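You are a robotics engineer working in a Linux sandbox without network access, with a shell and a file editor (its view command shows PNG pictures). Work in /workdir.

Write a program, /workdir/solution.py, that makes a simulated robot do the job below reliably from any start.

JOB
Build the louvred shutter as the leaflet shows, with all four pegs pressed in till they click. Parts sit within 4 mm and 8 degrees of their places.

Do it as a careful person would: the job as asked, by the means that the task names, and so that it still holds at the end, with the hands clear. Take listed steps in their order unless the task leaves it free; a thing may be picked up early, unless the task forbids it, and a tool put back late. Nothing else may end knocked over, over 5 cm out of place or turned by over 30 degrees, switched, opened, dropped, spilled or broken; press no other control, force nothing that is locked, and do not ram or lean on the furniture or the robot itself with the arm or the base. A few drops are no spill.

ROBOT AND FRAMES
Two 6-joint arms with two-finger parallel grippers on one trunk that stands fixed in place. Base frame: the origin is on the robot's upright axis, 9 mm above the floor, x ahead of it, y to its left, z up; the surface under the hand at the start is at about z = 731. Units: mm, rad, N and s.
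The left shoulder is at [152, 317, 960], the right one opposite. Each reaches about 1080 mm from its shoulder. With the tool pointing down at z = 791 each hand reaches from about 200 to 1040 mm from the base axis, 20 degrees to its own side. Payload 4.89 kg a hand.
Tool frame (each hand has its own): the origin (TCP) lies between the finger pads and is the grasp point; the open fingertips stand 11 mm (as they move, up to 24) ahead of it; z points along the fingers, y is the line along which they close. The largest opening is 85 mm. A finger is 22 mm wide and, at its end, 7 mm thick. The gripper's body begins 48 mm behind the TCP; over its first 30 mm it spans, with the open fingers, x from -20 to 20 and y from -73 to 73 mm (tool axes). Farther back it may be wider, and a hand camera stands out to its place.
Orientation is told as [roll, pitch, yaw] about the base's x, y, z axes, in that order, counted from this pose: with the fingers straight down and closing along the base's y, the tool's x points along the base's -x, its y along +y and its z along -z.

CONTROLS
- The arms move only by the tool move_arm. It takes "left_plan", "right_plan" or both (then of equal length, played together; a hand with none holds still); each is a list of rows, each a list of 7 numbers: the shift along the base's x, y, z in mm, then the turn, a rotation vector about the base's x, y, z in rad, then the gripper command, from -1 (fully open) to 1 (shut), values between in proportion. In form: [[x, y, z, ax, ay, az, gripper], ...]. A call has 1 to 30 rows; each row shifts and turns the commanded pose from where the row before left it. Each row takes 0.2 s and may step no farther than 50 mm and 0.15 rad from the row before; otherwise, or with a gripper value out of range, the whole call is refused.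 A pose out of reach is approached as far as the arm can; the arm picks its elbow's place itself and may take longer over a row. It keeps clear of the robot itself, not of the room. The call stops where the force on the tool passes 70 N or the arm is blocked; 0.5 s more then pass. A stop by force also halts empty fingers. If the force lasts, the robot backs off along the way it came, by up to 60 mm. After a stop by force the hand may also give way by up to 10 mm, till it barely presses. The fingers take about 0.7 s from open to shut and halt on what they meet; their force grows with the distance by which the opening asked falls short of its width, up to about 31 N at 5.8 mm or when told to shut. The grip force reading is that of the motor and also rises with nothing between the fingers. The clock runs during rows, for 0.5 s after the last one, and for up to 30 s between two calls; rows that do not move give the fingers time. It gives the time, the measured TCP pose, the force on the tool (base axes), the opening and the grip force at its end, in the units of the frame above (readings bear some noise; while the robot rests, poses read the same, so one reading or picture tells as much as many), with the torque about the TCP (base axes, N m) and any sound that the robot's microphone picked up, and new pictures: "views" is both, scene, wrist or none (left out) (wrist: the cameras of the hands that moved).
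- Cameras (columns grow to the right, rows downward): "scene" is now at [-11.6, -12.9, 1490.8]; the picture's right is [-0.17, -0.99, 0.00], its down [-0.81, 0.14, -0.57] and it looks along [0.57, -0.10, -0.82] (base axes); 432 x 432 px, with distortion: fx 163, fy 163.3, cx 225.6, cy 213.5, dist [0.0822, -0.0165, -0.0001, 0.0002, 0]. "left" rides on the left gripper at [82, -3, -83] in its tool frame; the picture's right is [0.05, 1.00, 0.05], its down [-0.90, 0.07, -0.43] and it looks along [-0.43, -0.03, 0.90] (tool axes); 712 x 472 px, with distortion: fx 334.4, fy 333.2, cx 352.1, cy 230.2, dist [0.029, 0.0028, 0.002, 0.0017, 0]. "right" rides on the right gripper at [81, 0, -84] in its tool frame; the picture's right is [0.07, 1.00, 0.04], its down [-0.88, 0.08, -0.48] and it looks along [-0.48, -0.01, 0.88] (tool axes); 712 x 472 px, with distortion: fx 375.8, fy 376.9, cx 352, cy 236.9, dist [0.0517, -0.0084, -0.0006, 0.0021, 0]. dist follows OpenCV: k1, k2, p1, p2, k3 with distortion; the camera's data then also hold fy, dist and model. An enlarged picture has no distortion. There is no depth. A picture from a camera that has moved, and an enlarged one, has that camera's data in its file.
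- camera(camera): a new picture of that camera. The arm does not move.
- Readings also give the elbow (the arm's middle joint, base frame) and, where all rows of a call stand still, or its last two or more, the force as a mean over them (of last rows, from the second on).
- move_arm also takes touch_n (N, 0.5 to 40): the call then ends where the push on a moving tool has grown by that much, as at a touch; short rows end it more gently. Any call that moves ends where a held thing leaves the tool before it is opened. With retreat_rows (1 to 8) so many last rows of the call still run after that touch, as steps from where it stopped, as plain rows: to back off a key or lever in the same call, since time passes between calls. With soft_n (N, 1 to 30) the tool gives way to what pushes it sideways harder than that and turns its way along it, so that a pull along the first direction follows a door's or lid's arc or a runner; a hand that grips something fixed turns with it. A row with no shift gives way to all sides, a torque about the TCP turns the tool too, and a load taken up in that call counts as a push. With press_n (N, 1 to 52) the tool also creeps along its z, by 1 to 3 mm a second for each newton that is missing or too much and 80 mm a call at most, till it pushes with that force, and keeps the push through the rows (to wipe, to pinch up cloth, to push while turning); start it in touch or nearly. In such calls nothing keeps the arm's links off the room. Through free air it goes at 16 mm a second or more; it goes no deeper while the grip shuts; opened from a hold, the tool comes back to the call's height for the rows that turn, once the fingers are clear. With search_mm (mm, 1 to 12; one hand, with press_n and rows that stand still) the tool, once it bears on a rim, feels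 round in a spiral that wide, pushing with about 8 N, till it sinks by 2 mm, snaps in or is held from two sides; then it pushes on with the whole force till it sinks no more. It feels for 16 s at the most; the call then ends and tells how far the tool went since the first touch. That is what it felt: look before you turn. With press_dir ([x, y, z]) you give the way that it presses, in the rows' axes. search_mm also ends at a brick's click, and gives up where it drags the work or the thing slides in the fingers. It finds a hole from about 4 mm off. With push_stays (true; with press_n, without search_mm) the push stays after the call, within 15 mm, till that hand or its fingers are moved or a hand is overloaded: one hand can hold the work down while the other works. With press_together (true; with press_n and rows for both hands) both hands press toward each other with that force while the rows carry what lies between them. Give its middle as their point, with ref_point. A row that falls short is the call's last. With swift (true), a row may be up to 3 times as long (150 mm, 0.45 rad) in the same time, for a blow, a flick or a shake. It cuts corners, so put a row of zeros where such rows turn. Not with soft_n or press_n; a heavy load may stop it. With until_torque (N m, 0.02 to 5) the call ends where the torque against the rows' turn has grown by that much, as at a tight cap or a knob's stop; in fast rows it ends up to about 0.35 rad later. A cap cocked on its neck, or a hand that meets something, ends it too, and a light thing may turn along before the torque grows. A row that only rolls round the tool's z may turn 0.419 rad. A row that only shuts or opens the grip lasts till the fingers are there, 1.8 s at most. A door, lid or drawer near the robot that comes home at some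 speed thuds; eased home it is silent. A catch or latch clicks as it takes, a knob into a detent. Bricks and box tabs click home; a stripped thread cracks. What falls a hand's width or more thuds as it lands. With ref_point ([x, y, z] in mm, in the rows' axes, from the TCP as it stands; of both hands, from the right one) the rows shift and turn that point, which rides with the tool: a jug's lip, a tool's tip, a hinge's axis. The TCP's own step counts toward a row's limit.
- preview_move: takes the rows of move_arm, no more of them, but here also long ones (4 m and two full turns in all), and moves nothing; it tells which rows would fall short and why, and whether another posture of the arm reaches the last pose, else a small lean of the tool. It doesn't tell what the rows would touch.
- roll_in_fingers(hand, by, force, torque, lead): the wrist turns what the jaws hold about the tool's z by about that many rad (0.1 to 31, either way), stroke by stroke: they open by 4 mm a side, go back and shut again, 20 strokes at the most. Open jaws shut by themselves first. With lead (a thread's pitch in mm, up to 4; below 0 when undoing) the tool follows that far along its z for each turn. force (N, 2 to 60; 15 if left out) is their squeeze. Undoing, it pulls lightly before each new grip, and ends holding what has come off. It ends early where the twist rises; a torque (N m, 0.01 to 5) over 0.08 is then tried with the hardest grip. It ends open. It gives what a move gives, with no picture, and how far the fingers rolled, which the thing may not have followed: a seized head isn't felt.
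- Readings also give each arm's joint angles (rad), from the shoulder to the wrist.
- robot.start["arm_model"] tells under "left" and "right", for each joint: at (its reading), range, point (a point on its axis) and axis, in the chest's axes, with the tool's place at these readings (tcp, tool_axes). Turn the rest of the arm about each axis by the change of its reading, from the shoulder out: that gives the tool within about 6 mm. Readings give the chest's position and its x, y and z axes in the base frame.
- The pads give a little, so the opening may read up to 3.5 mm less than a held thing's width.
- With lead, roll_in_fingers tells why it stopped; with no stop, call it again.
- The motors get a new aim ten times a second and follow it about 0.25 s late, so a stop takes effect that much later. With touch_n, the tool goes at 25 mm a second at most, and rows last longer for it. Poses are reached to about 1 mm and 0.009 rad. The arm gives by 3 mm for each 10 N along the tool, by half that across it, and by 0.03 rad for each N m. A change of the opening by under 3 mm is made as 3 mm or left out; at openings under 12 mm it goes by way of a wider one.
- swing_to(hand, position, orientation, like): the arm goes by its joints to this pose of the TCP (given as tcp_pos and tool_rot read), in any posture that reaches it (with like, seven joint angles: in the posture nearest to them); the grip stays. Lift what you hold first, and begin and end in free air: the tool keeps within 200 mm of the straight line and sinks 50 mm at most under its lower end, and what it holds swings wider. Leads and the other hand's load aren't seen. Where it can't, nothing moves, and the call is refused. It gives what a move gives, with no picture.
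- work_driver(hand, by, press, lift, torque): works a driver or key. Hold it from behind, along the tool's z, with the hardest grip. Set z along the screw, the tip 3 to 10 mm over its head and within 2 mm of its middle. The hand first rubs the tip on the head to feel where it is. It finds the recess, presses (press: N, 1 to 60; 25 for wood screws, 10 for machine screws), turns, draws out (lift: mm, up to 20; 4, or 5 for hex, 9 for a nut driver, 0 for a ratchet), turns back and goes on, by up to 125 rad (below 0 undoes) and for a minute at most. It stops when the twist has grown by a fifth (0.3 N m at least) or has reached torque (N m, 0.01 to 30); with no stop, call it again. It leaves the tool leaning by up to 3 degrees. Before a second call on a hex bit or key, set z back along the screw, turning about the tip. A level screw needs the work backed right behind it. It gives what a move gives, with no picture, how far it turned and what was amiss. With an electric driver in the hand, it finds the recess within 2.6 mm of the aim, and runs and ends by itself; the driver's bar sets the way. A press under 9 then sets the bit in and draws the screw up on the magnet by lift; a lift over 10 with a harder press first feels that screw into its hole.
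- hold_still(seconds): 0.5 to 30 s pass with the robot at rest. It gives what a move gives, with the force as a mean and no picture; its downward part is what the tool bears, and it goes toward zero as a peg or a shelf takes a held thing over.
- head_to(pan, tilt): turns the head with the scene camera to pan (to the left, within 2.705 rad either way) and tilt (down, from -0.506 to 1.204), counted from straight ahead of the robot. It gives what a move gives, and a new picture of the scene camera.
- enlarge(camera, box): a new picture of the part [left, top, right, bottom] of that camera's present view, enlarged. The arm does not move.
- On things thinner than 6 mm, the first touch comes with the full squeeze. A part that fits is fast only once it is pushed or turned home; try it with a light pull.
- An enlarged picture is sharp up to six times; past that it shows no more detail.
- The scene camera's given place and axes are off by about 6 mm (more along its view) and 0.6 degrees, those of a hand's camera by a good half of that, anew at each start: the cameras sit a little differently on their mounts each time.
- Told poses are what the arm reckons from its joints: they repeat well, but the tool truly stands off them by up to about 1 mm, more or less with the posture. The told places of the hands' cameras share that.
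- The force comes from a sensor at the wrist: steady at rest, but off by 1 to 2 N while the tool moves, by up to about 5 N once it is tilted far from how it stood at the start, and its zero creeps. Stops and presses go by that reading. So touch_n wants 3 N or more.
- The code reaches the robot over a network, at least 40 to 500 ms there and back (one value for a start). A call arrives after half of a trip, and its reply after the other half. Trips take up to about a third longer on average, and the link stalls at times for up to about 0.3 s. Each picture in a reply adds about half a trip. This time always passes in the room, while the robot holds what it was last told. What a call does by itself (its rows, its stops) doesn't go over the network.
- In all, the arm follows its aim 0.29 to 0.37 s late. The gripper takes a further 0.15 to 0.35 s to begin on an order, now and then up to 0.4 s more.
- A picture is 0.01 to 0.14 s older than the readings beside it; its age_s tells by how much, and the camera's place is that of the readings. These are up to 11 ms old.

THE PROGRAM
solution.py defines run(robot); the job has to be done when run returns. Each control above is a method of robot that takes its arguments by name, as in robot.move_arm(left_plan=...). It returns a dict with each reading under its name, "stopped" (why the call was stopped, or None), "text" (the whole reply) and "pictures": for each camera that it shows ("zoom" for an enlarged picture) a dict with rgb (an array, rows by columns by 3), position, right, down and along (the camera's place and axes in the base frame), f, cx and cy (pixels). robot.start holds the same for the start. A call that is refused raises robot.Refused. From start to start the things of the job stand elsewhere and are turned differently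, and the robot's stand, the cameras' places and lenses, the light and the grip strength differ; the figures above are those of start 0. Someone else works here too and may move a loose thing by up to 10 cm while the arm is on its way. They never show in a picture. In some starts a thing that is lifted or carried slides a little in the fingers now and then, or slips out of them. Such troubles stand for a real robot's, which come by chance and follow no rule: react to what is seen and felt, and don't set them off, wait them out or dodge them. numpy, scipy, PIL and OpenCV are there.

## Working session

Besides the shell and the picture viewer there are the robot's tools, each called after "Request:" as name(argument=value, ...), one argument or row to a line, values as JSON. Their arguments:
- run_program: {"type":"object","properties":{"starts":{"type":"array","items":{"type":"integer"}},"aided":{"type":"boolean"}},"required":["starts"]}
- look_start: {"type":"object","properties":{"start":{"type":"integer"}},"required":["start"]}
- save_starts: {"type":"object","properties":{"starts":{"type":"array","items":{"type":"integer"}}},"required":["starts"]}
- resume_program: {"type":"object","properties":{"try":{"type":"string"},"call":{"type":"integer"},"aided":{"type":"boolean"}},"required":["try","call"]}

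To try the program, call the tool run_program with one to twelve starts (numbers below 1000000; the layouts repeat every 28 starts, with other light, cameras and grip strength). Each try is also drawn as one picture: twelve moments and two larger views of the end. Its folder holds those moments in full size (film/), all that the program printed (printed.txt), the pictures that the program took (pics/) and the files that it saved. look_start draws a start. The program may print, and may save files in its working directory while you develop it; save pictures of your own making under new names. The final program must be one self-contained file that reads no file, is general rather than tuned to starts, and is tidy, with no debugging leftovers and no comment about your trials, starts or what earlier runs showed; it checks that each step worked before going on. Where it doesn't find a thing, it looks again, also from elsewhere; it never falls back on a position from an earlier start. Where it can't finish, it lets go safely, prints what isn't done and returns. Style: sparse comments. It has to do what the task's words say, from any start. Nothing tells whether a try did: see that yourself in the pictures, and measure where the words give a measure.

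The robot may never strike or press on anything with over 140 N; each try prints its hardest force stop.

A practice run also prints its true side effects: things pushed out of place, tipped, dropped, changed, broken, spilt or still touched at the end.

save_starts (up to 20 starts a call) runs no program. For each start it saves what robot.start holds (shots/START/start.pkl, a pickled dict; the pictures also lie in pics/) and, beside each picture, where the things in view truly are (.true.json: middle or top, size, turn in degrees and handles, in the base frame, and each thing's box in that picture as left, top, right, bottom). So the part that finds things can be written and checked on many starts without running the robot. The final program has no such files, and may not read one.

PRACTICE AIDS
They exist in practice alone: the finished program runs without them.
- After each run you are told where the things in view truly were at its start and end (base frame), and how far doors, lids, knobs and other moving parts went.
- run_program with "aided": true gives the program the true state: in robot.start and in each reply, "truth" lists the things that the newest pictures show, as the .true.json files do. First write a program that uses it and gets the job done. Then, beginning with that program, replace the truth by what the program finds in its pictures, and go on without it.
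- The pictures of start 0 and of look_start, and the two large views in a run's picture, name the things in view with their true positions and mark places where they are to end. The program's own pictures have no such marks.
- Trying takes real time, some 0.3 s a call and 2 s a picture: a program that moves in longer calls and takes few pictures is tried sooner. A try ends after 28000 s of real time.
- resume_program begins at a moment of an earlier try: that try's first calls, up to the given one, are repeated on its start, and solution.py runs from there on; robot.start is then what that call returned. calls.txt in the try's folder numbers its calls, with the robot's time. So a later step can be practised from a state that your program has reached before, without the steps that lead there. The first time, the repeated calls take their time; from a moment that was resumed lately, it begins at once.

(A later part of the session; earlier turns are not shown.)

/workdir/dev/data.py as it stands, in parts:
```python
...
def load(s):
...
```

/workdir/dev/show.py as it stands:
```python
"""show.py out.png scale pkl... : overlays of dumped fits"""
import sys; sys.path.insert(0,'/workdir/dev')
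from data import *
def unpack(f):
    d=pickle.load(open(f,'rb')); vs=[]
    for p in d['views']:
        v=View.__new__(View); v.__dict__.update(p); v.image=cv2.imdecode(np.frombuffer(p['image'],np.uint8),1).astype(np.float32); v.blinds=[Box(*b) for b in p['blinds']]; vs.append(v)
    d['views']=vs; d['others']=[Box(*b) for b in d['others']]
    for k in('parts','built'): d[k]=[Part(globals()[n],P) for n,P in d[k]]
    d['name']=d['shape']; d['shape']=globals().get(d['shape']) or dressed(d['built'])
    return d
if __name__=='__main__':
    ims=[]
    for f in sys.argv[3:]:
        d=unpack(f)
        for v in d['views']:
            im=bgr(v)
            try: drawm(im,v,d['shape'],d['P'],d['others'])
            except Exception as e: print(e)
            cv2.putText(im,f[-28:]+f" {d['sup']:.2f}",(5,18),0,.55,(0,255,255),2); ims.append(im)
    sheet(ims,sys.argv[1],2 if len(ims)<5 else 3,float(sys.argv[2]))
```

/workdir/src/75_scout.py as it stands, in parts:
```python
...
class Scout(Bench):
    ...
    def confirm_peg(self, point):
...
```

```bash
cd /workdir && sed -n 150,350p runs/023_start395/log.txt | cut -c1-170 | grep -v "^$" | awk 'NR<20 || NR>100'; ls runs/023_start395 | grep -v pkl
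```

```text
[231 435s r629]   fit check_tray KNOB 0.96 d [-5.   1.4  0.4] r[ 0.  -0.1  0. ] 
[231 435s r629]   fit check_tray KNOB 0.27 d [ 1.4 -1.7 -0.4] r[ 0.1  0.  -0. ] 
[231 435s r629]   fit check_tray KNOB 0.22 d [ 0.2 -2.9  0.4] r[ 0. -0.  0.] 
[231 435s r629]   fit check_tray KNOB 0.17 d [-0.7 -0.4  0. ] r[ 0. -0. -0.] 
[231 435s r629]   fit check_tray KNOB 0.16 d [0.3 1.9 0.2] r[-0.  0. -0.] 
[231 435s r629]   fit check_tray KNOB 0.11 d [0.7 0.4 0.1] r[-0.  0. -0.] 
[231 435s r629]   fit check_tray KNOB 0.14 d [-3.2  0.2  0.7] r[-0.  -0.1 -0. ] 
[231 435s r629]   fit check_tray KNOB 0.08 d [ 1.6 -3.3  0. ] r[0.1 0.  0. ] 
[231 435s r629] find STRIP missing 0 [705 479 762] [777 487 762]
[231 435s r629] DRAGTEST from [705.3 478.9 762.3]
[233 445s r640]   ! left stopped in row 11 (left hand): touch  F [-0.4, 0.5, 0.3] op 0.0
[233 445s r640] feel left [  0.   -0.3 -15.2] F[-0.4  0.5  0.3]
[234 447s r643] play PRESS [709.  495.8 792.5] F[-1.2 -1.9  5.1] op 0.0 {'stopped': None}
[234 447s r643] drag True to [707.3 490.7 762.3]
[234 447s r643] SETBACK pick practice drag
[237 451s r648]   fit fit_frame WORK 0.99 d [ 0.8 -0.8  0.2] r[-0.   0.  -0.2] 
[239 453s r650]   fit fit_frame WORK 0.99 d [-0.2  0.3  0.1] r[-0.  0. -0.] 
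[239 453s r651]   fit sitting LAID_STRIP 0.41 d [-2.8  4.5 -0.2] r[ 0.   0.1 -0.8] 
[248 466s r667]   fit find_strips STRIP 0.98 d [ 0.6 -1.7 -0.1] r[ 0.6 -0.2 -0.1] true [-0.1 -0.1  0.6]
[481 949s r1287]   fit check_hold PEG 0.98 d [-0.2 -0.7  0.5] r[-0.4 -0.8  0. ] true [1.2 0.4 0.9]
[483 955s r1295]   fit check_hold PEG 0.97 d [ 0.5  0.2 -0.2] r[ 0.4 -0.2 -0. ] true [0.8 0.5 1.3]
[484 955s r1296]   fit fit_frame WORK 0.96 d [0.1 0.5 0.4] r[-0.   0.  -0.1] 
[485 955s r1298]   fit insert_peg STRIP 0.91 d [0.1 0.4 0.1] r[-0.3  0.  -0.1] true [ 0.3 -0.2  0.2]
[487 958s r1306] feel left [-0.4 -0.  -0.1] F[-0.1 -0.2  0.8] load [-99.5 -92.8  66.9]
[488 959s r1311] feel left [-0.  -0.1  0. ] F[ 0.1 -0.2  0.3] load [-99.7 -94.   66.8]
[489 960s r1316]   ! left stopped in row 3 (left hand): touch  F [-0.1, -0.5, -2.5] op 15.6
[489 960s r1316] feel left [ 0.1  0.3 -6.5] F[-0.1 -0.5 -2.5] load [-99.3 -94.2  62.3]
[490 961s r1320] jaws left 23 -> 22.8 at [619.9 233.3 831.9] tilt 1 cam [-0.8  0.6 -0. ]
[493 965s r1324]   fit fit_frame WORK 0.86 d [-0.  -0.1  0.4] r[-0.   0.  -0.1] 
[495 968s r1327]   fit sitting PEG 0.97 d [ 0.1  1.3 12.7] r[-0.6 -1.   0. ] true [-0.3 -0.4  0.8]
[497 973s r1336]   ! left stopped in row 9 (left hand): touch  F [0.0, -0.5, 0.5] op 0.0
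[497 973s r1336] feel left [ -0.4   0.5 -12.5] F[ 0.  -0.5  0.5]
[498 977s r1353]   ! left  ['heard: snap'] F [-12.8, -0.2, 51.4] op 0.0
[498 977s r1353] play PRESS [621.2 233.4 830.5] F[-12.8  -0.2  51.4] op 0.0 {'stopped': None, 'heard': 'snap'}
[500 980s r1367] fill DONE 11
[515 1008s r1404]   fit confirm_peg PEG 0.43 d [ -9.5  -0.8 -32.3] r[-0.6 -2.1  0. ] true [-232.4  305.2  113.8]
[515 1008s r1405]   fit confirm_peg PEG 0.39 d [ 2.2 -0.2 32.2] r[-0.7 -0.4 -0. ] true [251.1 305.5 -22.1]
[519 1014s r1413]   fit confirm_peg PEG 0.43 d [ -3.8   1.4 -83. ] r[  0.8 -10.8  -0. ] true [-271.2  302.5  160.1]
[519 1014s r1414]   fit confirm_peg PEG 0.37 d [ 0.7  0.2 33.6] r[-0.2 -0.2 -0. ] true [300.2 301.9 -23.9]
[523 1021s r1421]   fit confirm_peg PEG 0.38 d [  0.2  -3.3 -34.8] r[ -5.5 -19.9   0. ] true [-184.4  301.6  143.6]
[523 1021s r1422]   fit confirm_peg PEG 0.32 d [ 1.9  0.8 28. ] r[0. 0. 0.] true [215.3 306.5 -22.2]
[529 1031s r1434]   fit confirm_peg PEG 0.40 d [23.5  0.3  4.3] r[ 0.9  5.9 -0. ] true [ -2.5 323.9 -84.7]
[539 1056s r1461]   fit confirm_peg PEG 0.43 d [ -7.5  -0.3 -13.1] r[-3.3 28.3 -0. ] true [-33.8 -60.7 -41.4]
[539 1056s r1461]   fit confirm_peg PEG 0.39 d [ 0.9  0.5 32.7] r[ 1.  -0.3  0. ] true [ 56.3 -63.6  17.7]
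[543 1063s r1468]   fit confirm_peg PEG 0.37 d [ 11.8  -0.6 -28. ] r[ -0.5 -26.1  -0. ] true [-154.5  310.2  111.7]
[543 1063s r1469]   fit confirm_peg PEG 0.30 d [-4.8  1.  24.5] r[-1.   0.2  0. ] true [180.3 309.5 -15.2]
[628 1247s r1673]   fit confirm_peg PEG 0.46 d [ -3.2   9.5 -69.6] r[-3.4 -0.1 -0. ] true [-18.3 -46.1  75.4]
[628 1247s r1673]   fit confirm_peg PEG 0.43 d [ 1.3  0.1 53.1] r[-0.6  0.4 -0. ] true [ 20.6 -31.9 -43.7]
[640 1277s r1702]   fit confirm_peg PEG 0.42 d [ -6.8  -0.  -32.2] r[ 4.4 -8.7 -0. ] 
[640 1277s r1702]   fit confirm_peg PEG 0.39 d [ 0.1 -0.  28.5] r[ 0.8  0.2 -0. ] 
[647 1292s r1717]   fit confirm_peg PEG 0.73 d [39.2  1.7  5.9] r[0.  0.1 0. ] 
[674 1345s r1773]   fit confirm_peg PEG 0.33 d [ -3.9   3.3 -42.7] r[8.7 1.7 0. ] true [ 13.7 -62.3 -10.5]
[674 1345s r1773]   fit confirm_peg PEG 0.33 d [-3.6 -4.1 94.3] r[-0.4  0.2  0. ] true [-12.9 -58.3 -16.1]
[674 1345s r1773] find PEG missing 2 [646 472 768]
[674 1345s r1776] plan_pick left [646.5 472.4 768.2] grasp 10 [ 0.   0.  31.3] w16 tilt 0 cam [-0.3 -1.   0. ]
[679 1358s r1787]   fit close_in PEG 0.94 d [ 0.2 -0.7  0.2] r[ 0.3  0.2 -0. ] true [1.3 0.6 1.6]
[681 1362s r1791] feel left [-0.  -0.2  0.2] F[-0.1 -0.8  0.1]
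[682 1364s r1793] jaws left 0 -> 16.0 at [645.6 472.6 799.5] tilt 0 cam [-0.3 -1.  -0. ]
[684 1366s r1796]   fit check_hold PEG 0.98 d [-0.4 -0.7  0.7] r[-0.7 -1.1  0. ] true [2.  0.3 1.3]
[686 1370s r1803]   fit check_hold PEG 0.47 d [ 0.1  0.2 -0.1] r[-0.  -2.7 -0. ] true [1.9 0.4 1.2]
[688 1375s r1811]   fit measure_hold PEG 0.75 d [13.9 -0.   4.4] r[  0.3 -16.   -0.2] true [-0.2 -0.5  0.1]
[688 1375s r1811]   fit measure_hold PEG 0.73 d [ 0. -0.  0.] r[0.2 0.1 0. ] true [-0.3 -0.4  0.1]
[688 1375s r1811]   fit measure_hold PEG 0.59 d [-0.1  0.  -0.1] r[-0.  0.  0.] true [-0.2 -0.4  0.1]
[690 1380s r1818]   fit fit_frame WORK 0.74 d [0.6 0.3 0.1] r[ 0.  -0.  -0.1] 
[691 1380s r1819]   fit insert_peg STRIP 0.93 d [-0.1  0.2  0.1] r[0.1 0.  0. ] true [-0.1 -0.2  0.5]
[693 1383s r1830] feel left [-0.8  0.2 -0.2] F[0.  0.  1.3] load [-99.1  98.   66.8]
[694 1384s r1838]   ! left stopped in row 3 (left hand): touch  F [0.3, -0.5, -3.6] op 16.0
[694 1384s r1838] feel left [-0.3  0.  -7. ] F[ 0.3 -0.5 -3.6] load [-99.3  97.5  62.6]
[695 1386s r1842] jaws left 23 -> 22.8 at [811.5 269.  832.4] tilt 0 cam [-1.  -0.2  0. ]
[698 1389s r1846]   fit fit_frame WORK 0.85 d [0.  0.5 0.2] r[-0.  0. -0.] 
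[700 1392s r1849]   fit sitting PEG 0.82 d [ 0.5  1.7 13.9] r[-0.6 -0.  -0. ] true [ 0.3 -1.  -0.2]
[702 1397s r1857]   ! left stopped in row 9 (left hand): touch  F [-0.5, -0.6, 1.1] op 0.0
[702 1397s r1857] feel left [ -1.    0.5 -13.2] F[-0.5 -0.6  1.1]
[703 1401s r1879]   ! left  ['heard: snap'] F [-14.1, 1.2, 52.7] op 0.0
[703 1401s r1879] play PRESS [810.6 269.2 830.6] F[-14.1   1.2  52.7] op 0.0 {'stopped': None, 'heard': 'snap'}
[705 1404s r1895] fill DONE 12
[722 1434s r1932]   fit confirm_peg PEG 0.41 d [  1.7   1.2 -66.1] r[  0.1 -12.3  -0. ] true [-95.  336.8  98.4]
[722 1434s r1932]   fit confirm_peg PEG 0.41 d [ 0.5  0.  34.6] r[-0.4 -0.4 -0. ] true [111.5 338.  -23.2]
[726 1440s r1939]   fit confirm_peg PEG 0.41 d [  2.5   3.5 -81.1] r[  2.6 -12.7  -0. ] true [-21.7 343.5  91.2]
[726 1440s r1940]   fit confirm_peg PEG 0.37 d [ 0.8  0.1 31.4] r[-0.7 -0.  -0. ] true [ 39.6 342.8 -20.4]
[730 1447s r1947]   fit confirm_peg PEG 0.42 d [  1.3   1.4 -54.1] r[  4.3 -12.1   0. ] true [56.1 57.1 13.3]
[730 1447s r1947]   fit confirm_peg PEG 0.36 d [ 0.5  0.2 33.1] r[0.4 0.2 0. ] true [-53.4  56.7  13.8]
[734 1453s r1954]   fit confirm_peg PEG 0.44 d [ -0.3  -3.4 -65.8] r[ -2.1 -11.1  -0. ] true [-62.6 340.4  82.7]
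[734 1453s r1954]   fit confirm_peg PEG 0.36 d [ 0.4  0.  33.8] r[-0.1 -0.  -0. ] true [ 75.8 340.3 -23.7]
[738 1460s r1961]   fit confirm_peg PEG 0.42 d [  4.4   3.7 -62.5] r[  2.5 -11.   -0. ] true [-110.3  313.7   84.7]
[738 1460s r1962]   fit confirm_peg PEG 0.38 d [ 0.2  0.3 31.7] r[-0.9 -0.3  0. ] true [120.9 314.  -18.9]
[742 1466s r1969]   fit confirm_peg PEG 0.45 d [  1.1   2.5 -67.6] r[  1.3 -11.9  -0. ] true [  9.6 344.4  68.1]
[742 1466s r1969]   fit confirm_peg PEG 0.39 d [ 0.5  0.3 36.1] r[-0.5 -0.2  0. ] true [  3.7 345.2 -20.5]
[854 1713s r2220]   fit confirm_peg PEG 0.36 d [29.9  1.   4. ] r[-0.6 -0.9  0. ] 
[859 1725s r2231]   fit confirm_peg PEG 0.40 d [58.5 -3.  10.4] r[0.8 0.7 0. ] true [ 19.9 -54.3 -54.5]
[869 1748s r2253]   fit confirm_peg PEG 0.58 d [22.2 -0.9 -0.9] r[-2.7  6.  -0. ] 
[882 1785s r2288] find PEG missing 1 [723 154 768]
[882 1785s r2311] drag False to [722.6 154.1 768.1]
[882 1785s r2311] SETBACK plan_pick no peg can be gripped
[884 1811s r2331]   fit fit_frame WORK 0.88 d [-0.1  0.   0.3] r[ 0.  0. -0.] 
[886 1813s r2333]   fit fit_frame WORK 0.87 d [0.  0.  0.3] r[0. 0. 0.] 
[888 1815s r2335]   fit sitting PEG 0.19 d [0.6 1.4 7.7] r[-0.8  0.2 -0. ] true [-199.8   -1.1   -7.8]
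[896 1831s r2352]   fit confirm_peg PEG 0.62 d [37.6  1.6  4.5] r[ 1.5 -9.8 -0. ] true [ -34.3 -152.1   61.8]
[905 1850s r2375]   fit confirm_peg PEG 0.43 d [  2.5   2.7 -87.4] r[  1.5 -12.2  -0. ] true [-91.4 338.2 113.6]
[905 1850s r2375]   fit confirm_peg PEG 0.39 d [ 0.4  0.1 33.2] r[-0.2 -0.5  0. ] true [111.1 338.  -22.3]
[909 1856s r2382]   fit confirm_peg PEG 0.38 d [  3.5   1.  -40.8] r[ 1.6  1.7 -0. ] true [-44.8 343.1  39.3]
[909 1856s r2382]   fit confirm_peg PEG 0.38 d [ 0.2  0.4 31.5] r[-0.4  0.1 -0. ] true [ 39.8 342.5 -22.2]
[913 1862s r2389]   fit confirm_peg PEG 0.43 d [ -6.5  -1.8 -36.1] r[ -2.  -13.7   0. ] true [ 60.3  57.6 -16.7]
[913 1862s r2389]   fit confirm_peg PEG 0.41 d [ 2.5  0.1 30.3] r[-0.9 -0.1 -0. ] true [-66.6  57.4  19. ]
[917 1868s r2397]   fit confirm_peg PEG 0.37 d [ -4.8  -2.6 -47. ] r[ -4.9 -23.6   0. ] true [-24.1 337.  105.8]
[917 1868s r2397]   fit confirm_peg PEG 0.34 d [ 5.3 -0.  58.1] r[-0.8 -0.9  0. ] true [ 57.7 342.1 -49.7]
[923 1877s r2407]   fit confirm_peg PEG 0.46 d [ -1.9   2.7 -63.2] r[  1.6 -10.8   0. ] true [ 81.5 348.8  52.2]
[923 1877s r2407]   fit confirm_peg PEG 0.40 d [ 0.4 -0.  33.6] r[-1.   0.6  0. ] true [-67.5 350.  -20.4]
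[935 1904s r2433]   fit confirm_peg PEG 0.38 d [  0.6  -0.4 -12. ] r[-3.7  8.5 -0. ] true [ 59.5 -56.4   6.1]
[935 1904s r2433]   fit confirm_peg PEG 0.32 d [-1.1  0.4 32. ] r[0.3 0.1 0. ] true [-50.9 -57.3  16.9]
[1016 2089s r2642]   fit confirm_peg PEG 0.42 d [-22.8 -11.1 -86.2] r[-6.1  3.7 -0. ] true [-13.8 -62.7  40.1]
[1016 2089s r2642]   fit confirm_peg PEG 0.36 d [ 5.6  4.9 90. ] r[-0.2 -0.1 -0. ] true [ 17.6 -64.2 -13.4]
[1024 2109s r2662]   fit confirm_peg PEG 0.45 d [ -4.2  -0.7 -11.5] r[ 2.   1.4 -0. ] true [-58.8 -63.9  -3.9]
[1024 2109s r2662]   fit confirm_peg PEG 0.38 d [ 1.6 -0.8 12.1] r[-0.6 -0.  -0. ] true [ 57.  -63.3  35.3]
[1036 2139s r2691]   fit confirm_peg PEG 0.42 d [ -0.7   5.5 -58.3] r[ 1.5  5.7 -0. ] true [136.3 -51.8  12. ]
[1036 2139s r2692]   fit confirm_peg PEG 0.39 d [-1.6  1.9 57.5] r[-1.5  0.1 -0. ] true [-136.3  -52.3   18.2]
[1057 2188s r2741]   fit confirm_peg PEG 0.37 d [32.2 -0.8  5.3] r[ 8.  11.4  0. ] 
[1067 2206s r2759]   fit confirm_peg PEG 0.56 d [37.8 -0.9  5. ] r[-0.8 -7.9 -0. ] 
[1073 2221s r2775] find PEG missing 2 
[1073 2221s r2775] SETBACK plan_pick no peg was found
calls.txt
film
film.png
log.txt
pics
printed.txt
solution.py
```

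```bash
cd /workdir && cat dev/debug.py
```

```text
import time as _time, pickle as _pickle, traceback as _tb, sys as _sys
np.set_printoptions(precision=1,suppress=True,linewidth=220)
_f=open('log.txt','w'); _t0=_time.time(); _S=dict(n=0,clock=0,job=None,pic=0,truth=None,depth=0)
def LOG(*a): print(f"[{_S['n']} {_S['clock']:.0f}s r{_time.time()-_t0:.0f}]",*a,file=_f,flush=True)
_NAMES={id(v):k for k,v in list(globals().items()) if isinstance(v,(Solid,Turned))}
def _pose(T): return f"{at(T)} r{np.degrees(Rotation.from_matrix(T[:3,:3]).as_rotvec())}"
class _Spy:
    def __init__(s,r): s._r=r; s.start=r.start; s.Refused=r.Refused
    def __getattr__(s,name):
        f=getattr(s._r,name)
        def call(**k):
            rep=f(**k); _S['n']+=1; _S['clock']=rep.get('clock',_S['clock'])
            if 'truth' in rep and rep.get('pictures'): _S['truth']=rep['truth']
            odd=[l for l in rep['text'].split('\n') if not l.startswith(('clock','left','right','chest','head','stopped'))] if name=='move_arm' else []
            if rep.get('stopped') or odd:
                h='left' if 'left_plan' in k else 'right'
                LOG('  !',h,(rep.get('stopped') or '').replace('the force on the tool changed by as much as was asked; the commanded pose now lies on the row\'s line, as far along as the tool got','touch')[:200],odd or '','F',rep.get(h+'_contact_force'),'op',rep.get(h+'_opening'))
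            return rep
        return call
_fit=fit
_WHO=set(Job.__dict__)|set(Scout.__dict__)
def fit(views,shape,pose,spread,reach=6,others=()):
    P,sup=_fit(views,shape,pose,spread,reach,others); who=_sys._getframe(1).f_code.co_name
    if who in _WHO and not who.startswith('spot_'): _note(who,views,shape,pose,P,sup,others); _S['sup']=sup; _S['P0']=pose
    return P,sup
_best=best_fit
def best_fit(views,shape,poses,spread,reach,others=(),*a):
    poses=list(poses); P,sup=_best(views,shape,poses,spread,reach,others,*a); who=_sys._getframe(1).f_code.co_name
    if P is not None and who in _WHO and who!='spot_slats': _note(who,views,shape,poses[0],P,sup,others)
    return P,sup
def _pack(v): return dict(v.__dict__,image=cv2.imencode('.jpg',v.image.astype(np.uint8),[1,97,cv2.IMWRITE_JPEG_SAMPLING_FACTOR,0x111111])[1].tobytes(),blinds=[(b.pose,b.half) for b in v.blinds])
def _note(who,views,shape,pose,P,sup,others):
    nm=_NAMES.get(id(shape),'WORK'); tr=''
    c=[t for t in _S['truth'] or [] if t['name'].endswith(nm.lower())]
    if c: tr='true '+str(min((place(inv(P),np.array(t['centre'])) for t in c),key=length))
    if who in('calibrate','spot_frame','find_leaflet','find_board') and sup>.5: return
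    LOG('  fit',who,nm,f'{sup:.2f}','d',_pose(inv(pose)@P),tr); j=_S['job']
    _pickle.dump(dict(who=who,shape=nm,views=[_pack(v) for v in views],pose=pose,P=P,sup=sup,others=[(b.pose,b.half) for b in others],truth=_S['truth'],table=j.table,
        parts=[(_NAMES[id(p.shape)],p.pose) for p in j.parts()],built=[(_NAMES[id(p.shape)],p.pose) for p in j.built],hands=[(h.pose,h.opening,h.hold if h.load else None) for h in j.hands]),open(f"f{_S['n']:03d}_{who}.pkl",'wb'))
def _wrap(cls,name,after):
    f=getattr(cls,name,None)
    if not f: return
    def g(self,*a,**k):
        try: r=f(self,*a,**k)
        except (Setback,_S['Refused']) as e:
            if not getattr(e,'told',0): LOG('SETBACK' if not isinstance(e,OutOfSight) else 'unseen',name,e); e.told=1
            raise
        t=after(self,r,*a,**k)
        if t is not None: LOG(name,t)
        return r
    setattr(cls,name,g)
def _feel(h,r,T,*a,**k):
    j=_S['job']; return f"left {at(T)-at(h.pose)} F{h.force}"+(f" load {at(inv(j.frame.pose)@h.pose@h.hold)}" if h.load else '')
def _tilt(T): return f'tilt {np.degrees(np.arccos(-T[2,2])):.0f} cam {T[:3,0]}'
_wrap(Hand,'feel',_feel)
_wrap(Hand,'play',lambda h,r,*a,**k:f"PRESS {at(h.pose)} F{h.force} op {h.opening} "+str({q:r[q] for q in r if not q.startswith(('left','right','chest','head','text','truth','pictures','clock'))}) if 'press_n' in k else None)
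_wrap(Hand,'jaws',lambda h,r,o:f'{h.name} {o:.0f} -> {h.opening} at {at(h.pose)} {_tilt(h.pose)}')
_wrap(Bench,'__init__',lambda j,r,*a:_S.update(job=j))
_wrap(Job,'survey',lambda j,r:f"{_pose(j.frame.pose)} loose {[_NAMES[id(p.shape)][:2] for p in j.loose]} {[_NAMES[id(k)] for k in j.fixtures]}")
_wrap(Job,'find',lambda j,r,sh:f"{_NAMES[id(sh)]} missing {j.missing(sh)} "+' '.join(str(at(p.pose).round().astype(int)) for p in j.of_kind(sh)))
_wrap(Job,'plan_pick',lambda j,r,kind,seats:f"{r[0].name} {at(r[1].pose)} grasp {r[2]} {at(kind.grasps[r[2]])} w{kind.widths[r[2]]} {_tilt(r[1].pose@kind.grasps[r[2]])}")
_wrap(Job,'plan_handover',lambda j,r,*a:f"{_pose(r[0])} {r[1:]}")
_wrap(Job,'fill',lambda j,r:f"DONE {len(j.built)}")
_wrap(Job,'haul',lambda j,r,p,m:f"{_NAMES[id(p.shape)]} {m} -> {j.hauled[p]}")
def _stray(j,r,views,shape,near):
    P=r if r is not None else shift(j.above(near,0)); _note('stray',views,shape,shift(j.above(near,0)),P,_fit(views,shape,P,np.full(6,1e-3),1.2,j.boxes())[1],j.boxes()); return 'none' if r is None else _pose(r)
_wrap(Job,'stray',_stray)
for _n in('travel','grip','peer','pick','bring','regroup','withdraw'): _wrap(Job,_n,lambda *a,**k:None)
_run=run
def run(robot):
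    _S['Refused']=robot.Refused
    try: _run(_Spy(robot))
    except Exception: LOG(_tb.format_exc()); print('EXC',_tb.format_exc()[-150:])
    LOG('end')
_wrap(Job,'drag',lambda j,r,k,p:f"{r} to {at(p.pose)}")
```

```bash
cd /workdir && grep -n "find PEG\|plan_pick.*w\(16\|7\|8\|38\)" runs/023_start395/log.txt | cut -c1-170 | head; cat dev/rp.py | head -30; cat dev/one.py; python3 - <<'E'
import pickle,glob
fs=sorted(glob.glob('runs/023_start395/f*confirm_peg.pkl'),key=lambda s:int(s.split('/f')[1].split('_')[0]))
print([f.split('/')[-1] for f in fs][:40])
seen=set()
for f in sorted(glob.glob('runs/023_start395/f*.pkl'),key=lambda s:int(s.split('/f')[1].split('_')[0])):
    d=pickle.load(open(f,'rb'))
    for t in d['truth'] or []:
        if 'peg' in t['name']:
            k=(t['name'],tuple(int(round(c/3)) for c in t['centre']))
            if k not in seen:
                seen.add(k); print(f.split('/')[-1],t['name'],t['centre'])
E
```

```text
245:[472 928s r1251] find PEG missing 2 [654 532 768] [646 472 768]
246:[472 928s r1267] plan_pick left [653.9 531.8 768.5] grasp 10 [ 0.   0.  31.3] w16 tilt 0 cam [-0.3 -1.   0. ]
284:[674 1345s r1773] find PEG missing 2 [646 472 768]
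285:[674 1345s r1776] plan_pick left [646.5 472.4 768.2] grasp 10 [ 0.   0.  31.3] w16 tilt 0 cam [-0.3 -1.   0. ]
322:[882 1785s r2288] find PEG missing 1 [723 154 768]
349:[1073 2221s r2775] find PEG missing 2 
378:[1261 2622s r3202] find PEG missing 2 
384:[1427 2982s r3570] find PEG missing 2 
397:[1604 3365s r3973] find PEG missing 2 
411:[1776 3730s r4370] find PEG missing 2 
"""pictures of a run by call number"""
import sys; sys.path.insert(0,'/workdir/dev')
from show import *
def runpics(R):
    calls=[l.split() for l in open(R+'/calls.txt')]
    ns=[int(c[0]) for c in calls if len(c)>3 and c[3] in('camera','enlarge','head_to')]
    fs=sorted(glob.glob(R+'/pics/*.png'),key=lambda f:int(os.path.basename(f).split('_')[0]))[3:]
    return dict(zip(ns,fs))
"""one.py out.png cols scale pkl:viewindex ... : one view of each dump"""
import sys; sys.path.insert(0,'/workdir/dev')
from show import *
ims=[]
for a in sys.argv[4:]:
    f,k=a.split(':'); d=unpack(f); v=d['views'][int(k)]; im=bgr(v)
    try: drawm(im,v,d['shape'],d['P'],d['others'])
    except Exception as e: print(e)
    cv2.putText(im,f[-28:]+f" {d['sup']:.2f}",(5,18),0,.55,(0,255,255),2); ims.append(im)
sheet(ims,sys.argv[1],int(sys.argv[2]),float(sys.argv[3]))
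['f300_confirm_peg.pkl', 'f304_confirm_peg.pkl', 'f319_confirm_peg.pkl', 'f323_confirm_peg.pkl', 'f327_confirm_peg.pkl', 'f331_confirm_peg.pkl', 'f335_confirm_peg.pkl', 'f339_confirm_peg.pkl', 'f389_confirm_peg.pkl', 'f435_confirm_peg.pkl', 'f445_confirm_peg.pkl', 'f452_confirm_peg.pkl', 'f458_confirm_peg.pkl', 'f515_confirm_peg.pkl', 'f519_confirm_peg.pkl', 'f523_confirm_peg.pkl', 'f529_confirm_peg.pkl', 'f539_confirm_peg.pkl', 'f543_confirm_peg.pkl', 'f628_confirm_peg.pkl', 'f640_confirm_peg.pkl', 'f647_confirm_peg.pkl', 'f674_confirm_peg.pkl', 'f722_confirm_peg.pkl', 'f726_confirm_peg.pkl', 'f730_confirm_peg.pkl', 'f734_confirm_peg.pkl', 'f738_confirm_peg.pkl', 'f742_confirm_peg.pkl', 'f854_confirm_peg.pkl', 'f859_confirm_peg.pkl', 'f869_confirm_peg.pkl', 'f896_confirm_peg.pkl', 'f905_confirm_peg.pkl', 'f909_confirm_peg.pkl', 'f913_confirm_peg.pkl', 'f917_confirm_peg.pkl', 'f923_confirm_peg.pkl', 'f935_confirm_peg.pkl', 'f1016_confirm_peg.pkl']
f042_find_board.pkl wooden peg [837.0, -271.0, 746.0]
f042_find_board.pkl wooden peg [983.0, -148.0, 747.0]
f056_fit_frame.pkl wooden peg [652.0, 531.0, 770.0]
f056_fit_frame.pkl wooden peg [646.0, 471.0, 770.0]
f227_check_tray.pkl peg board [704.0, 495.0, 757.0]
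f481_check_hold.pkl wooden peg [653.0, 531.0, 830.0]
f483_check_hold.pkl wooden peg [617.0, 234.0, 838.0]
f493_fit_frame.pkl wooden peg [620.0, 234.0, 801.0]
f515_confirm_peg.pkl wooden peg [620.0, 233.0, 788.0]
f684_check_hold.pkl wooden peg [645.0, 471.0, 830.0]
f686_check_hold.pkl wooden peg [805.0, 269.0, 839.0]
f690_fit_frame.pkl wooden peg [805.0, 269.0, 838.0]
f698_fit_frame.pkl wooden peg [809.0, 269.0, 801.0]
f722_confirm_peg.pkl wooden peg [809.0, 269.0, 788.0]
```

View /workdir/runs/023_start395/film.png

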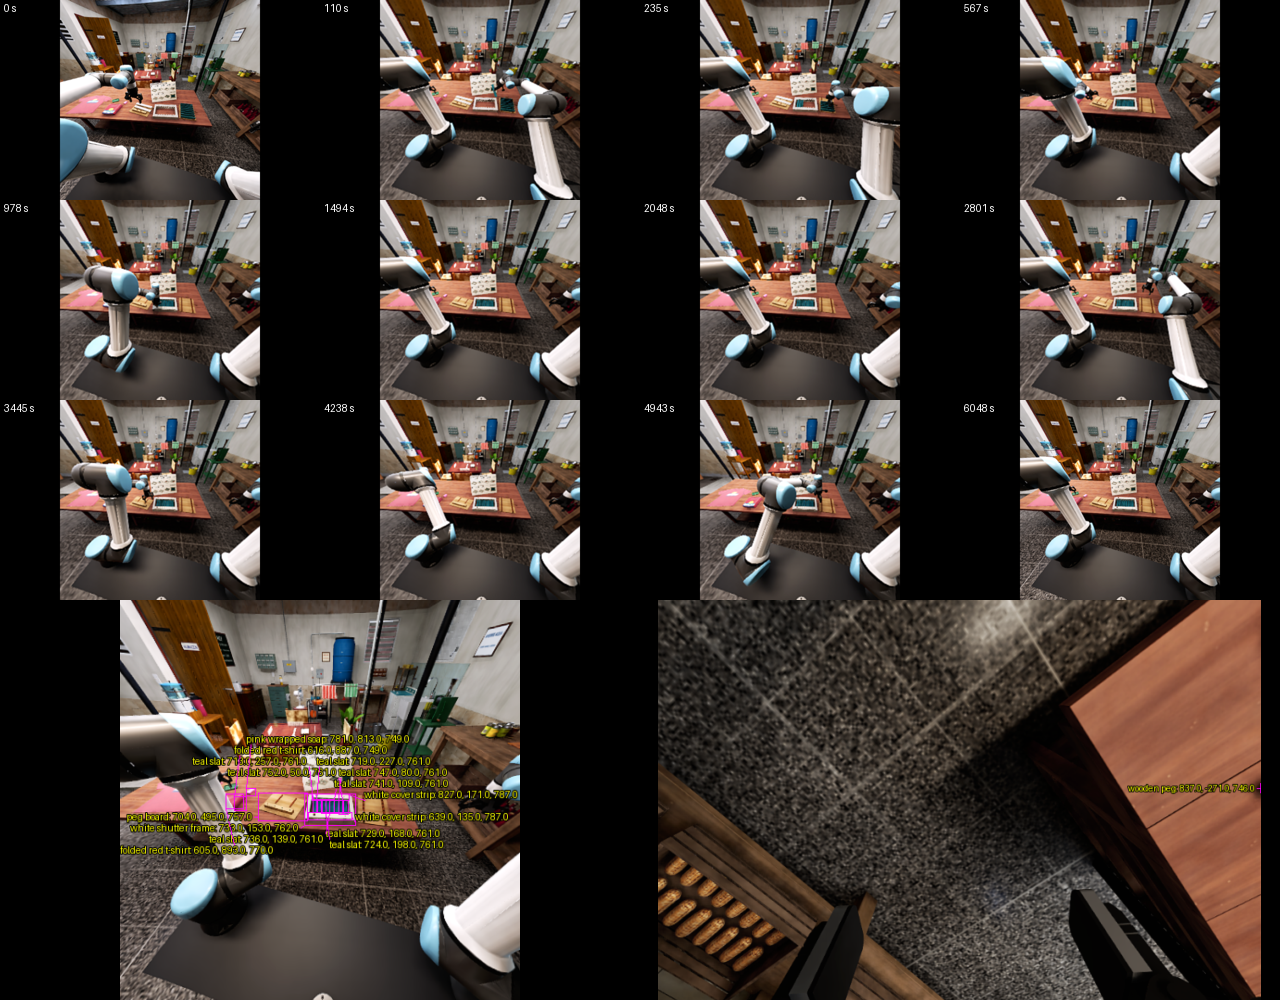

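```bash
cd /workdir && sed -n 195,292p src/50_seeing.py; cat dev/show.py
```

```text
    """Gives (merit, pose) of what looks like a lying or standing peg."""
    lying = flat_pose((0, 0, table + 12), np.radians(np.arange(0, 360, 15))) @ turn(Y, np.pi / 2)
    found = []
    for shape, stances, level in ((PEG, lying, 12), (KNOB, [shift((0, 0, table + 31))], 43)):
        hits = sweep(views, shape, stances, np.r_[centre[:2], table + level], half, 1.5, 260, 10, others)
        hits = sorted(((score * stands_out(views, pose, others), pose) for score, pose in hits), key=lambda h: -h[0])
        for merit, pose in hits[:10]:
            pose, support = fit(views, PEG, pose, (2, 2, 2, 0.15, 0.15, FIXED), 2, others)
            found.append((support * np.sqrt(merit * stands_out(views, pose, others)), pose))
    return found


def level_grid(centre, half, cell):
    return centre + np.stack(np.meshgrid(*(np.arange(-h, h, cell) for h in np.ones(2) * half), 0.0), -1)[:, :, 0]


def specks(view, centre, half, others):
    """Gives (merit, point) of small things that stand out from a level, whatever their colour. Grain and seams don't."""
    ends = (14 * turn(Z, np.arange(12) * np.pi / 12)[:, :2, 0]).round().astype(int)
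    strokes = [cv2.line(np.zeros((29, 29), np.uint8), (14 + end).tolist(), (14 - end).tolist(), 1) for end in ends]

    def jutting(values):
        return np.min([cv2.morphologyEx(values, cv2.MORPH_TOPHAT, stroke) for stroke in strokes], 0)

    ground = level_grid(centre, half, 2)
    shade = cv2.GaussianBlur(np.log(view.sample(view.project(ground)) + 20), None, 0.8)
    merit = jutting(cv2.GaussianBlur(np.minimum(length(jutting(shade) + jutting(-shade)), 0.5), None, 3))
    peaks = (merit == ndimage.maximum_filter(merit, 15)) & (merit > 0.14) & view.sees(ground, others)
    return list(zip(merit[peaks], ground[peaks]))


def peg_close_up(view, centre, half, others):
    """The most peg-like thing near a point: its pose, but for its distance, and its merit."""
    lying = flat_pose(centre[2] * Z, np.radians(np.arange(0, 360, 7.5))) @ turn(Y, np.pi / 2)
    best = None, 0.0
    for by_colour, (shape, stances) in itertools.product((False, True), ((PEG, lying), (KNOB, [shift((centre[2] - 12) * Z)]))):
        for _, pose in sweep([view], shape, stances, centre, half, 0.6, 100, 2, others, by_colour)[:3]:
            pose, support = fit([view], PEG, pose, (8, 8, 8, 0.25, 0.25, FIXED), 2, others)
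            merit = support * (0.7 + 0.3 * stands_out([view], pose, others))
            best = max(best, (pose, merit), key=lambda b: b[1])
    return best


def patches(views, colour, centre, half, others):
    """Middles of the areas of a colour on a level, largest first."""
    ground = level_grid(centre, half, 3)
    mask = np.any([view.sees(ground, others) & (colour(view.sample(view.project(ground))) > 0.8) for view in views], 0)
    labels, count = ndimage.label(ndimage.binary_dilation(mask, iterations=7))
    groups = sorted((ground[mask & (labels == k + 1)] for k in range(count)), key=len, reverse=True)
    return [np.percentile(group, (2, 98), axis=0).mean(0) for group in groups if len(group) > 40]


def surplus(view, colour, known):
    """1 where a picture shows the colour and no known box accounts for it, -1 where it shows another."""
    covered = np.zeros(view.image.shape[:2], np.uint8)
    for box in known:
        if view.depth(box.corners()).min() > 20:
            cv2.fillConvexPoly(covered, cv2.convexHull(view.project(box.corners()).round().astype(np.int32)), 1)
    covered = cv2.dilate(covered, np.ones((5, 5), np.uint8))
    return np.where(colour(view.image) > 0.5, 1 - 0.9 * covered, -ramp(view.image.max(-1), 10, 40)).astype(np.float32)


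def fill_silhouettes(views, shape, centre, known, others, rng):
    """Poses, in any attitude above a point of the table, in which the shape covers most surplus colour."""
    cell, size = 3, np.array((140, 140, 40))
    origin = centre - cell * np.r_[size[:2] / 2, 2]
    voxels = origin + cell * np.moveaxis(np.indices(size, np.float32), 0, -1)
    values = np.stack([view.sample(view.project(voxels), surplus(view, shape.colour, known)) * view.sees(voxels, others)
                       for view in views], -1)
    values[voxels[..., 2] < centre[2]] = -2
    for box in others:
        low, high = np.clip((np.percentile(box.corners(), (0, 100), axis=0) - origin) / cell + 1, 0, size).astype(int)
        near = tuple(map(slice, low, high))
        values[near][box.distance(voxels[near]) < 0] = -0.7
    half = shape.boxes[0].half
    body = grid(*((np.arange(n) + 0.5) * 2 / n - 1 for n in np.ceil(half ** 0.6 / 1.1 - 1).astype(int))) * half
    laid = turn(Z, np.pi / 2 * half.argmax())
    eyes = np.array([at(view.pose) for view in views])

    def poses(u):
        return flat_pose(u[:, :3], u[:, 3]) @ turn(Y, u[:, 4]) @ turn(X, u[:, 5]) @ laid

    def cover(T):
        index = np.clip(((place(T, body) - origin) / cell).round().astype(int), 0, size - 1)
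        areas = abs(unit(eyes - at(T)[:, None]) @ T[:, :3, :3]) @ (half.min() / half)
        return (values[tuple(np.moveaxis(index, -1, 0))].mean(1) * areas).mean(1)

    odds = np.maximum(values.mean(-1), 1e-3).ravel().astype(float) ** 3
    found = []
    for _ in range(5):
        u = np.c_[voxels.reshape(-1, 3)[rng.choice(len(odds), 3000, p=odds / odds.sum())], rng.normal(0, (9, 0.15, 9), (3000, 3))]
        for heat in np.geomspace(1, 0.05, 22):
            u = u[np.argsort(-cover(poses(u)))[:60]]
            u = np.r_[u, np.repeat(u, 10, 0) + heat * rng.normal(0, (12, 12, 10, 0.12, 0.1, 0.6), (600, 6)) * rng.random((600, 1))]
        found.append(poses(u[:1]))
    return [T[0] for T in found if cover(T)[0] > 0.1]


"""show.py out.png scale pkl... : overlays of dumped fits"""
import sys; sys.path.insert(0,'/workdir/dev')
from data import *
def unpack(f):
    d=pickle.load(open(f,'rb')); vs=[]
    for p in d['views']:
        v=View.__new__(View); v.__dict__.update(p); v.image=cv2.imdecode(np.frombuffer(p['image'],np.uint8),1).astype(np.float32); v.blinds=[Box(*b) for b in p['blinds']]; vs.append(v)
    d['views']=vs; d['others']=[Box(*b) for b in d['others']]
    for k in('parts','built'): d[k]=[Part(globals()[n],P) for n,P in d[k]]
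    d['name']=d['shape']; d['shape']=globals().get(d['shape']) or dressed(d['built'])
    return d
if __name__=='__main__':
    ims=[]
    for f in sys.argv[3:]:
        d=unpack(f)
        for v in d['views']:
            im=bgr(v)
            try: drawm(im,v,d['shape'],d['P'],d['others'])
            except Exception as e: print(e)
            cv2.putText(im,f[-28:]+f" {d['sup']:.2f}",(5,18),0,.55,(0,255,255),2); ims.append(im)
    sheet(ims,sys.argv[1],2 if len(ims)<5 else 3,float(sys.argv[2]))
```

```bash
cd /workdir && cat src/70_bench.py src/30_views.py
```

```text
# ------------------------------------------------------------ getting about

USUAL_TABLE = 740


class Bench:
    """The robot, what it knows of the table, and how it gets about there."""

    def __init__(self, robot):
        self.robot = robot
        self.hands = []
        self.hands += [Hand(robot, "left", 1, self.hands), Hand(robot, "right", -1, self.hands)]
        self.scene = Camera(robot, "scene", self.hands)
        self.bearing = robot.start["head pan, tilt"][0]
        self.table = USUAL_TABLE
        self.frame = None
        self.fixtures, self.loose, self.doubted = {}, [], {}
        self.built = []  # posed in the frame's axes
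        self.hauled = {}
        self.grips = []  # those tried since the last part went home
        self.setbacks = 0
        self.rng = np.random.default_rng(0)

    def parts(self, *but):
        standing = [part for part in (self.frame, *self.fixtures.values(), *self.loose) if part and part not in but]
        return standing + [Part(part.shape, self.frame.pose @ part.pose) for part in self.built if part not in but]

    def boxes(self, *but):
        return [box for part in self.parts(*but) for box in part.boxes()]

    def obstacles(self, *but):
        return self.boxes(*but) + [Box.between((300, -2000, 0), (2000, 2000, self.table))]

    def other(self, hand):
        return self.hands[hand is self.hands[0]]

    def laden(self):
        return [hand for hand in self.hands if hand.load]

    def varied(self, costs):
        """Costs with some chance mixed in after setbacks, so that a bad choice isn't repeated."""
        return costs * (1 + 0.25 * max(self.setbacks - 1, 0) * self.rng.random(np.shape(costs)))

    def dither(self):
        return np.clip(self.setbacks - 1, 0, 4) * self.rng.uniform(-0.4, 0.4, 3) * (1, 1, 0)

    def way_to(self, hand, target):
        """The room to spare on the lowest free way to a pose, and the poses along it."""
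        linkage = hand.linkage
        boxes = self.obstacles() + self.other(hand).bulk()
        ends = linkage.posture(np.array([hand.pose, target]))
        routes = []
        for height, farthest in ((0, 2000), (130, 2000), (200, 2000), (200, 620), (300, 620), (240, 500), (380, 500)):
            lifted = np.maximum(ends, np.r_[-9, 0, self.table + height, -9, -9, -9])
            drawn_in = np.minimum(lifted, np.r_[9, farthest, 2000, 9, 9, 9])
            poses = linkage.route([ends[0], lifted[0], *drawn_in, lifted[1], ends[1]])
            from_ends = np.minimum(length(at(poses) - at(hand.pose)), length(at(poses) - at(target)))
            gaps = hand.gap(poses, max(hand.opening, hand.asked), boxes, True)
            excess = (gaps - np.minimum(0.2 * from_ends, 25)).min()
            if linkage.spare_reach(poses[1:], max(STEEPEST, *linkage.raised(ends)) + 0.05, 0.1).min() > -8:
                routes.append((excess, poses))
                if excess > min(gaps[0] - 2, gaps[-1] - 2, 5):
                    break
        return max(routes, key=lambda r: r[0], default=(-np.inf, None))

    def travel(self, hand, target, rest=1):
        hand.swing_in()
        excess, poses = self.way_to(hand, target)
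        if excess < -12:
            raise Setback("no free way for the arm")
        reply = hand.play(paced(poses, 30 if hand.load else 45), rest)
        if "forearm" in (reply["stopped"] or ""):
            hand.linkage.outmost -= 0.15
        if reply["stopped"] or length(at(hand.pose) - at(target)) > 6:
            raise Setback(reply["stopped"] or "the arm fell short")

    def park(self, hand):
        linkage = hand.linkage
        home = linkage.pose(np.array((linkage.side * (linkage.outmost - 0.05), 500, self.table + 210, 0, 0, 0)))
        if length(at(home) - at(hand.pose)) > 40:
            self.travel(hand, home, 0)

    def go(self, hand, target, opening=WIDEST):
        if not self.other(hand).load:
            self.park(self.other(hand))
        hand.asked = 0 if hand.load else opening
        self.travel(hand, target)

    def attitudes(self, hand, point, angles):
        """Tool orientations near a point, for rows of pitch, lean and roll."""
        pan = hand.linkage.posture(shift(point) @ DOWN)[0]
        return turn(Z, pan) @ turn(Y, angles[:, 0]) @ turn(X, angles[:, 1]) @ turn(Z, angles[:, 2]) @ DOWN

    def viewpoint(self, hand, target, distance, sight, roll):
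        """The cost and pose of a look at a point along about the given line of sight."""
        linkage, bracket = hand.linkage, hand.camera.bracket
        staying = self.other(hand).bulk() if self.other(hand).load else []
        angles = grid(np.arange(-0.9, 0.7, 0.15), np.arange(-0.9, 1.0, 0.15), np.arange(-2.8, 2.9, 0.4))
        poses, ray = self.attitudes(hand, target, angles), bracket[:3, :3] @ unit((0, -0.15, 1))
        poses[:, :3, 3] = target - place(poses, at(bracket) + distance * ray)
        costs = length(poses[:, :3, :3] @ ray - unit(sight)) + 0.05 * length(angles[:, :2])
        costs += 0.05 * abs(angles[:, 2] - linkage.posture(hand.pose)[5]) if roll is None else 0.4 * abs(angles[:, 2] - roll)
        screens = [box for box in self.boxes() + staying if box.distance(target) > 0]
        costs = self.varied(costs + 0.2) + 0.5 * hidden(at(poses @ bracket), target, screens)
        costs[linkage.spare_reach(poses) < 3] = np.inf
        for best in np.array_split(np.argsort(costs), 8):
            free = hand.gap(poses[best], hand.opening if hand.load else WIDEST, self.obstacles() + staying, True) > 25
            for k in best[free][:24:6]:
                if np.isinf(costs[k]) or not staying or self.way_to(hand, poses[k])[0] > -5:
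                    return costs[k], poses[k]
        return np.inf, hand.pose

    def peer(self, target, distance, sight=-Z, roll=None, hands=None):
        """Brings the better placed hand's camera to bear on a point, and gives that camera."""
        options = [(*self.viewpoint(hand, target, distance, sight, roll), hand) for hand in hands or self.laden() or self.hands]
        cost, pose, hand = min(options, key=lambda o: o[0] + length(at(o[1]) - at(o[2].pose)) / 3000)
        if np.isinf(cost):
            raise OutOfSight("no view of the place")
        self.go(hand, pose)
        return hand.camera

    def overview(self):
        """Enlarged scene pictures of the table's width."""
        for hand in self.hands:
            if not hand.load:
                self.park(hand)
        lens = self.scene.lens
        return [self.scene.enlarge(lens.centre + lens.focal * (x, 0), 0.5 * lens.focal[0] / lens.size[0])
                for x in (-0.63, -0.21, 0.21, 0.63)]


# ---------------------------------------------------------------- pictures

class View:
    """A picture with its camera's data."""

    def __init__(self, picture):
        self.image = np.asarray(picture["rgb"], np.float32)
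        u, _, v = np.linalg.svd(np.stack([picture[k] for k in ("right", "down", "along")], 1))
        self.told = shift(picture["position"])
        self.told[:3, :3] = u @ v
        self.pose = self.told
        self.focal = np.array([picture["f"], picture.get("fy", picture["f"])], float)
        self.centre = np.array([picture["cx"], picture["cy"]], float)
        self.dist = np.array(picture.get("dist", np.zeros(5)), float)
        self.size = np.array(self.image.shape[1::-1])
        self.blinds = []

    def bend(self, xy):
        k1, k2, p1, p2 = self.dist[:4]
        x, y = xy[..., 0], xy[..., 1]
        r = np.minimum(x * x + y * y, 3.0)
        gain = 1 + k1 * r + k2 * r * r
        return np.stack([x * gain + 2 * p1 * x * y + p2 * (r + 2 * x * x),
                         y * gain + p1 * (r + 2 * y * y) + 2 * p2 * x * y], -1)

    def depth(self, points):
        return (points - at(self.pose)) @ self.pose[:3, 2]

    def project(self, points, pose=None):
        pose = self.pose if pose is None else pose
        q = (points - at(pose)) @ pose[:3, :3]
        xy = q[..., :2] / np.maximum(q[..., 2:], 1)
        return (self.bend(np.clip(xy, -5, 5)) if self.dist.any() else xy) * self.focal + self.centre

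    def ray(self, pixels):
        bent = (np.asarray(pixels, float) - self.centre) / self.focal
        xy = bent
        for _ in range(6):
            xy = xy + bent - self.bend(xy)
        return unit(np.concatenate([xy, np.ones_like(xy[..., :1])], -1) @ self.pose[:3, :3].T)

    def on_level(self, pixels, z):
        d = self.ray(pixels)
        return at(self.pose) + d * ((z - self.pose[2, 3]) / np.minimum(d[..., 2], -1e-3))[..., None]

    def pixel_mm(self, point):
        return max(self.depth(point), 20) / self.focal[0]

    def inside(self, pixels, margin=2):
        return ((pixels >= margin) & (pixels <= self.size - 1 - margin)).all(-1)

    def sees(self, points, others=()):
        seen = self.inside(self.project(points)) & (self.depth(points) > 20)
        seen[seen] = ~hidden(points[seen], at(self.pose), self.blinds, 1.5) & ~hidden(points[seen], at(self.pose), others)
        return seen

    def sample(self, pixels, image=None):
        image = self.image if image is None else image
        flat = np.asarray(pixels, np.float32).reshape(-1, 2)
        padded = np.concatenate([flat, np.zeros((1024 - len(flat) % 1024, 2), np.float32)]).reshape(-1, 1024, 2)
        values = cv2.remap(image, padded, None, cv2.INTER_LINEAR, borderMode=cv2.BORDER_REPLICATE)
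        return values.reshape((-1,) + image.shape[2:])[:len(flat)].reshape(np.shape(pixels)[:-1] + image.shape[2:])
```

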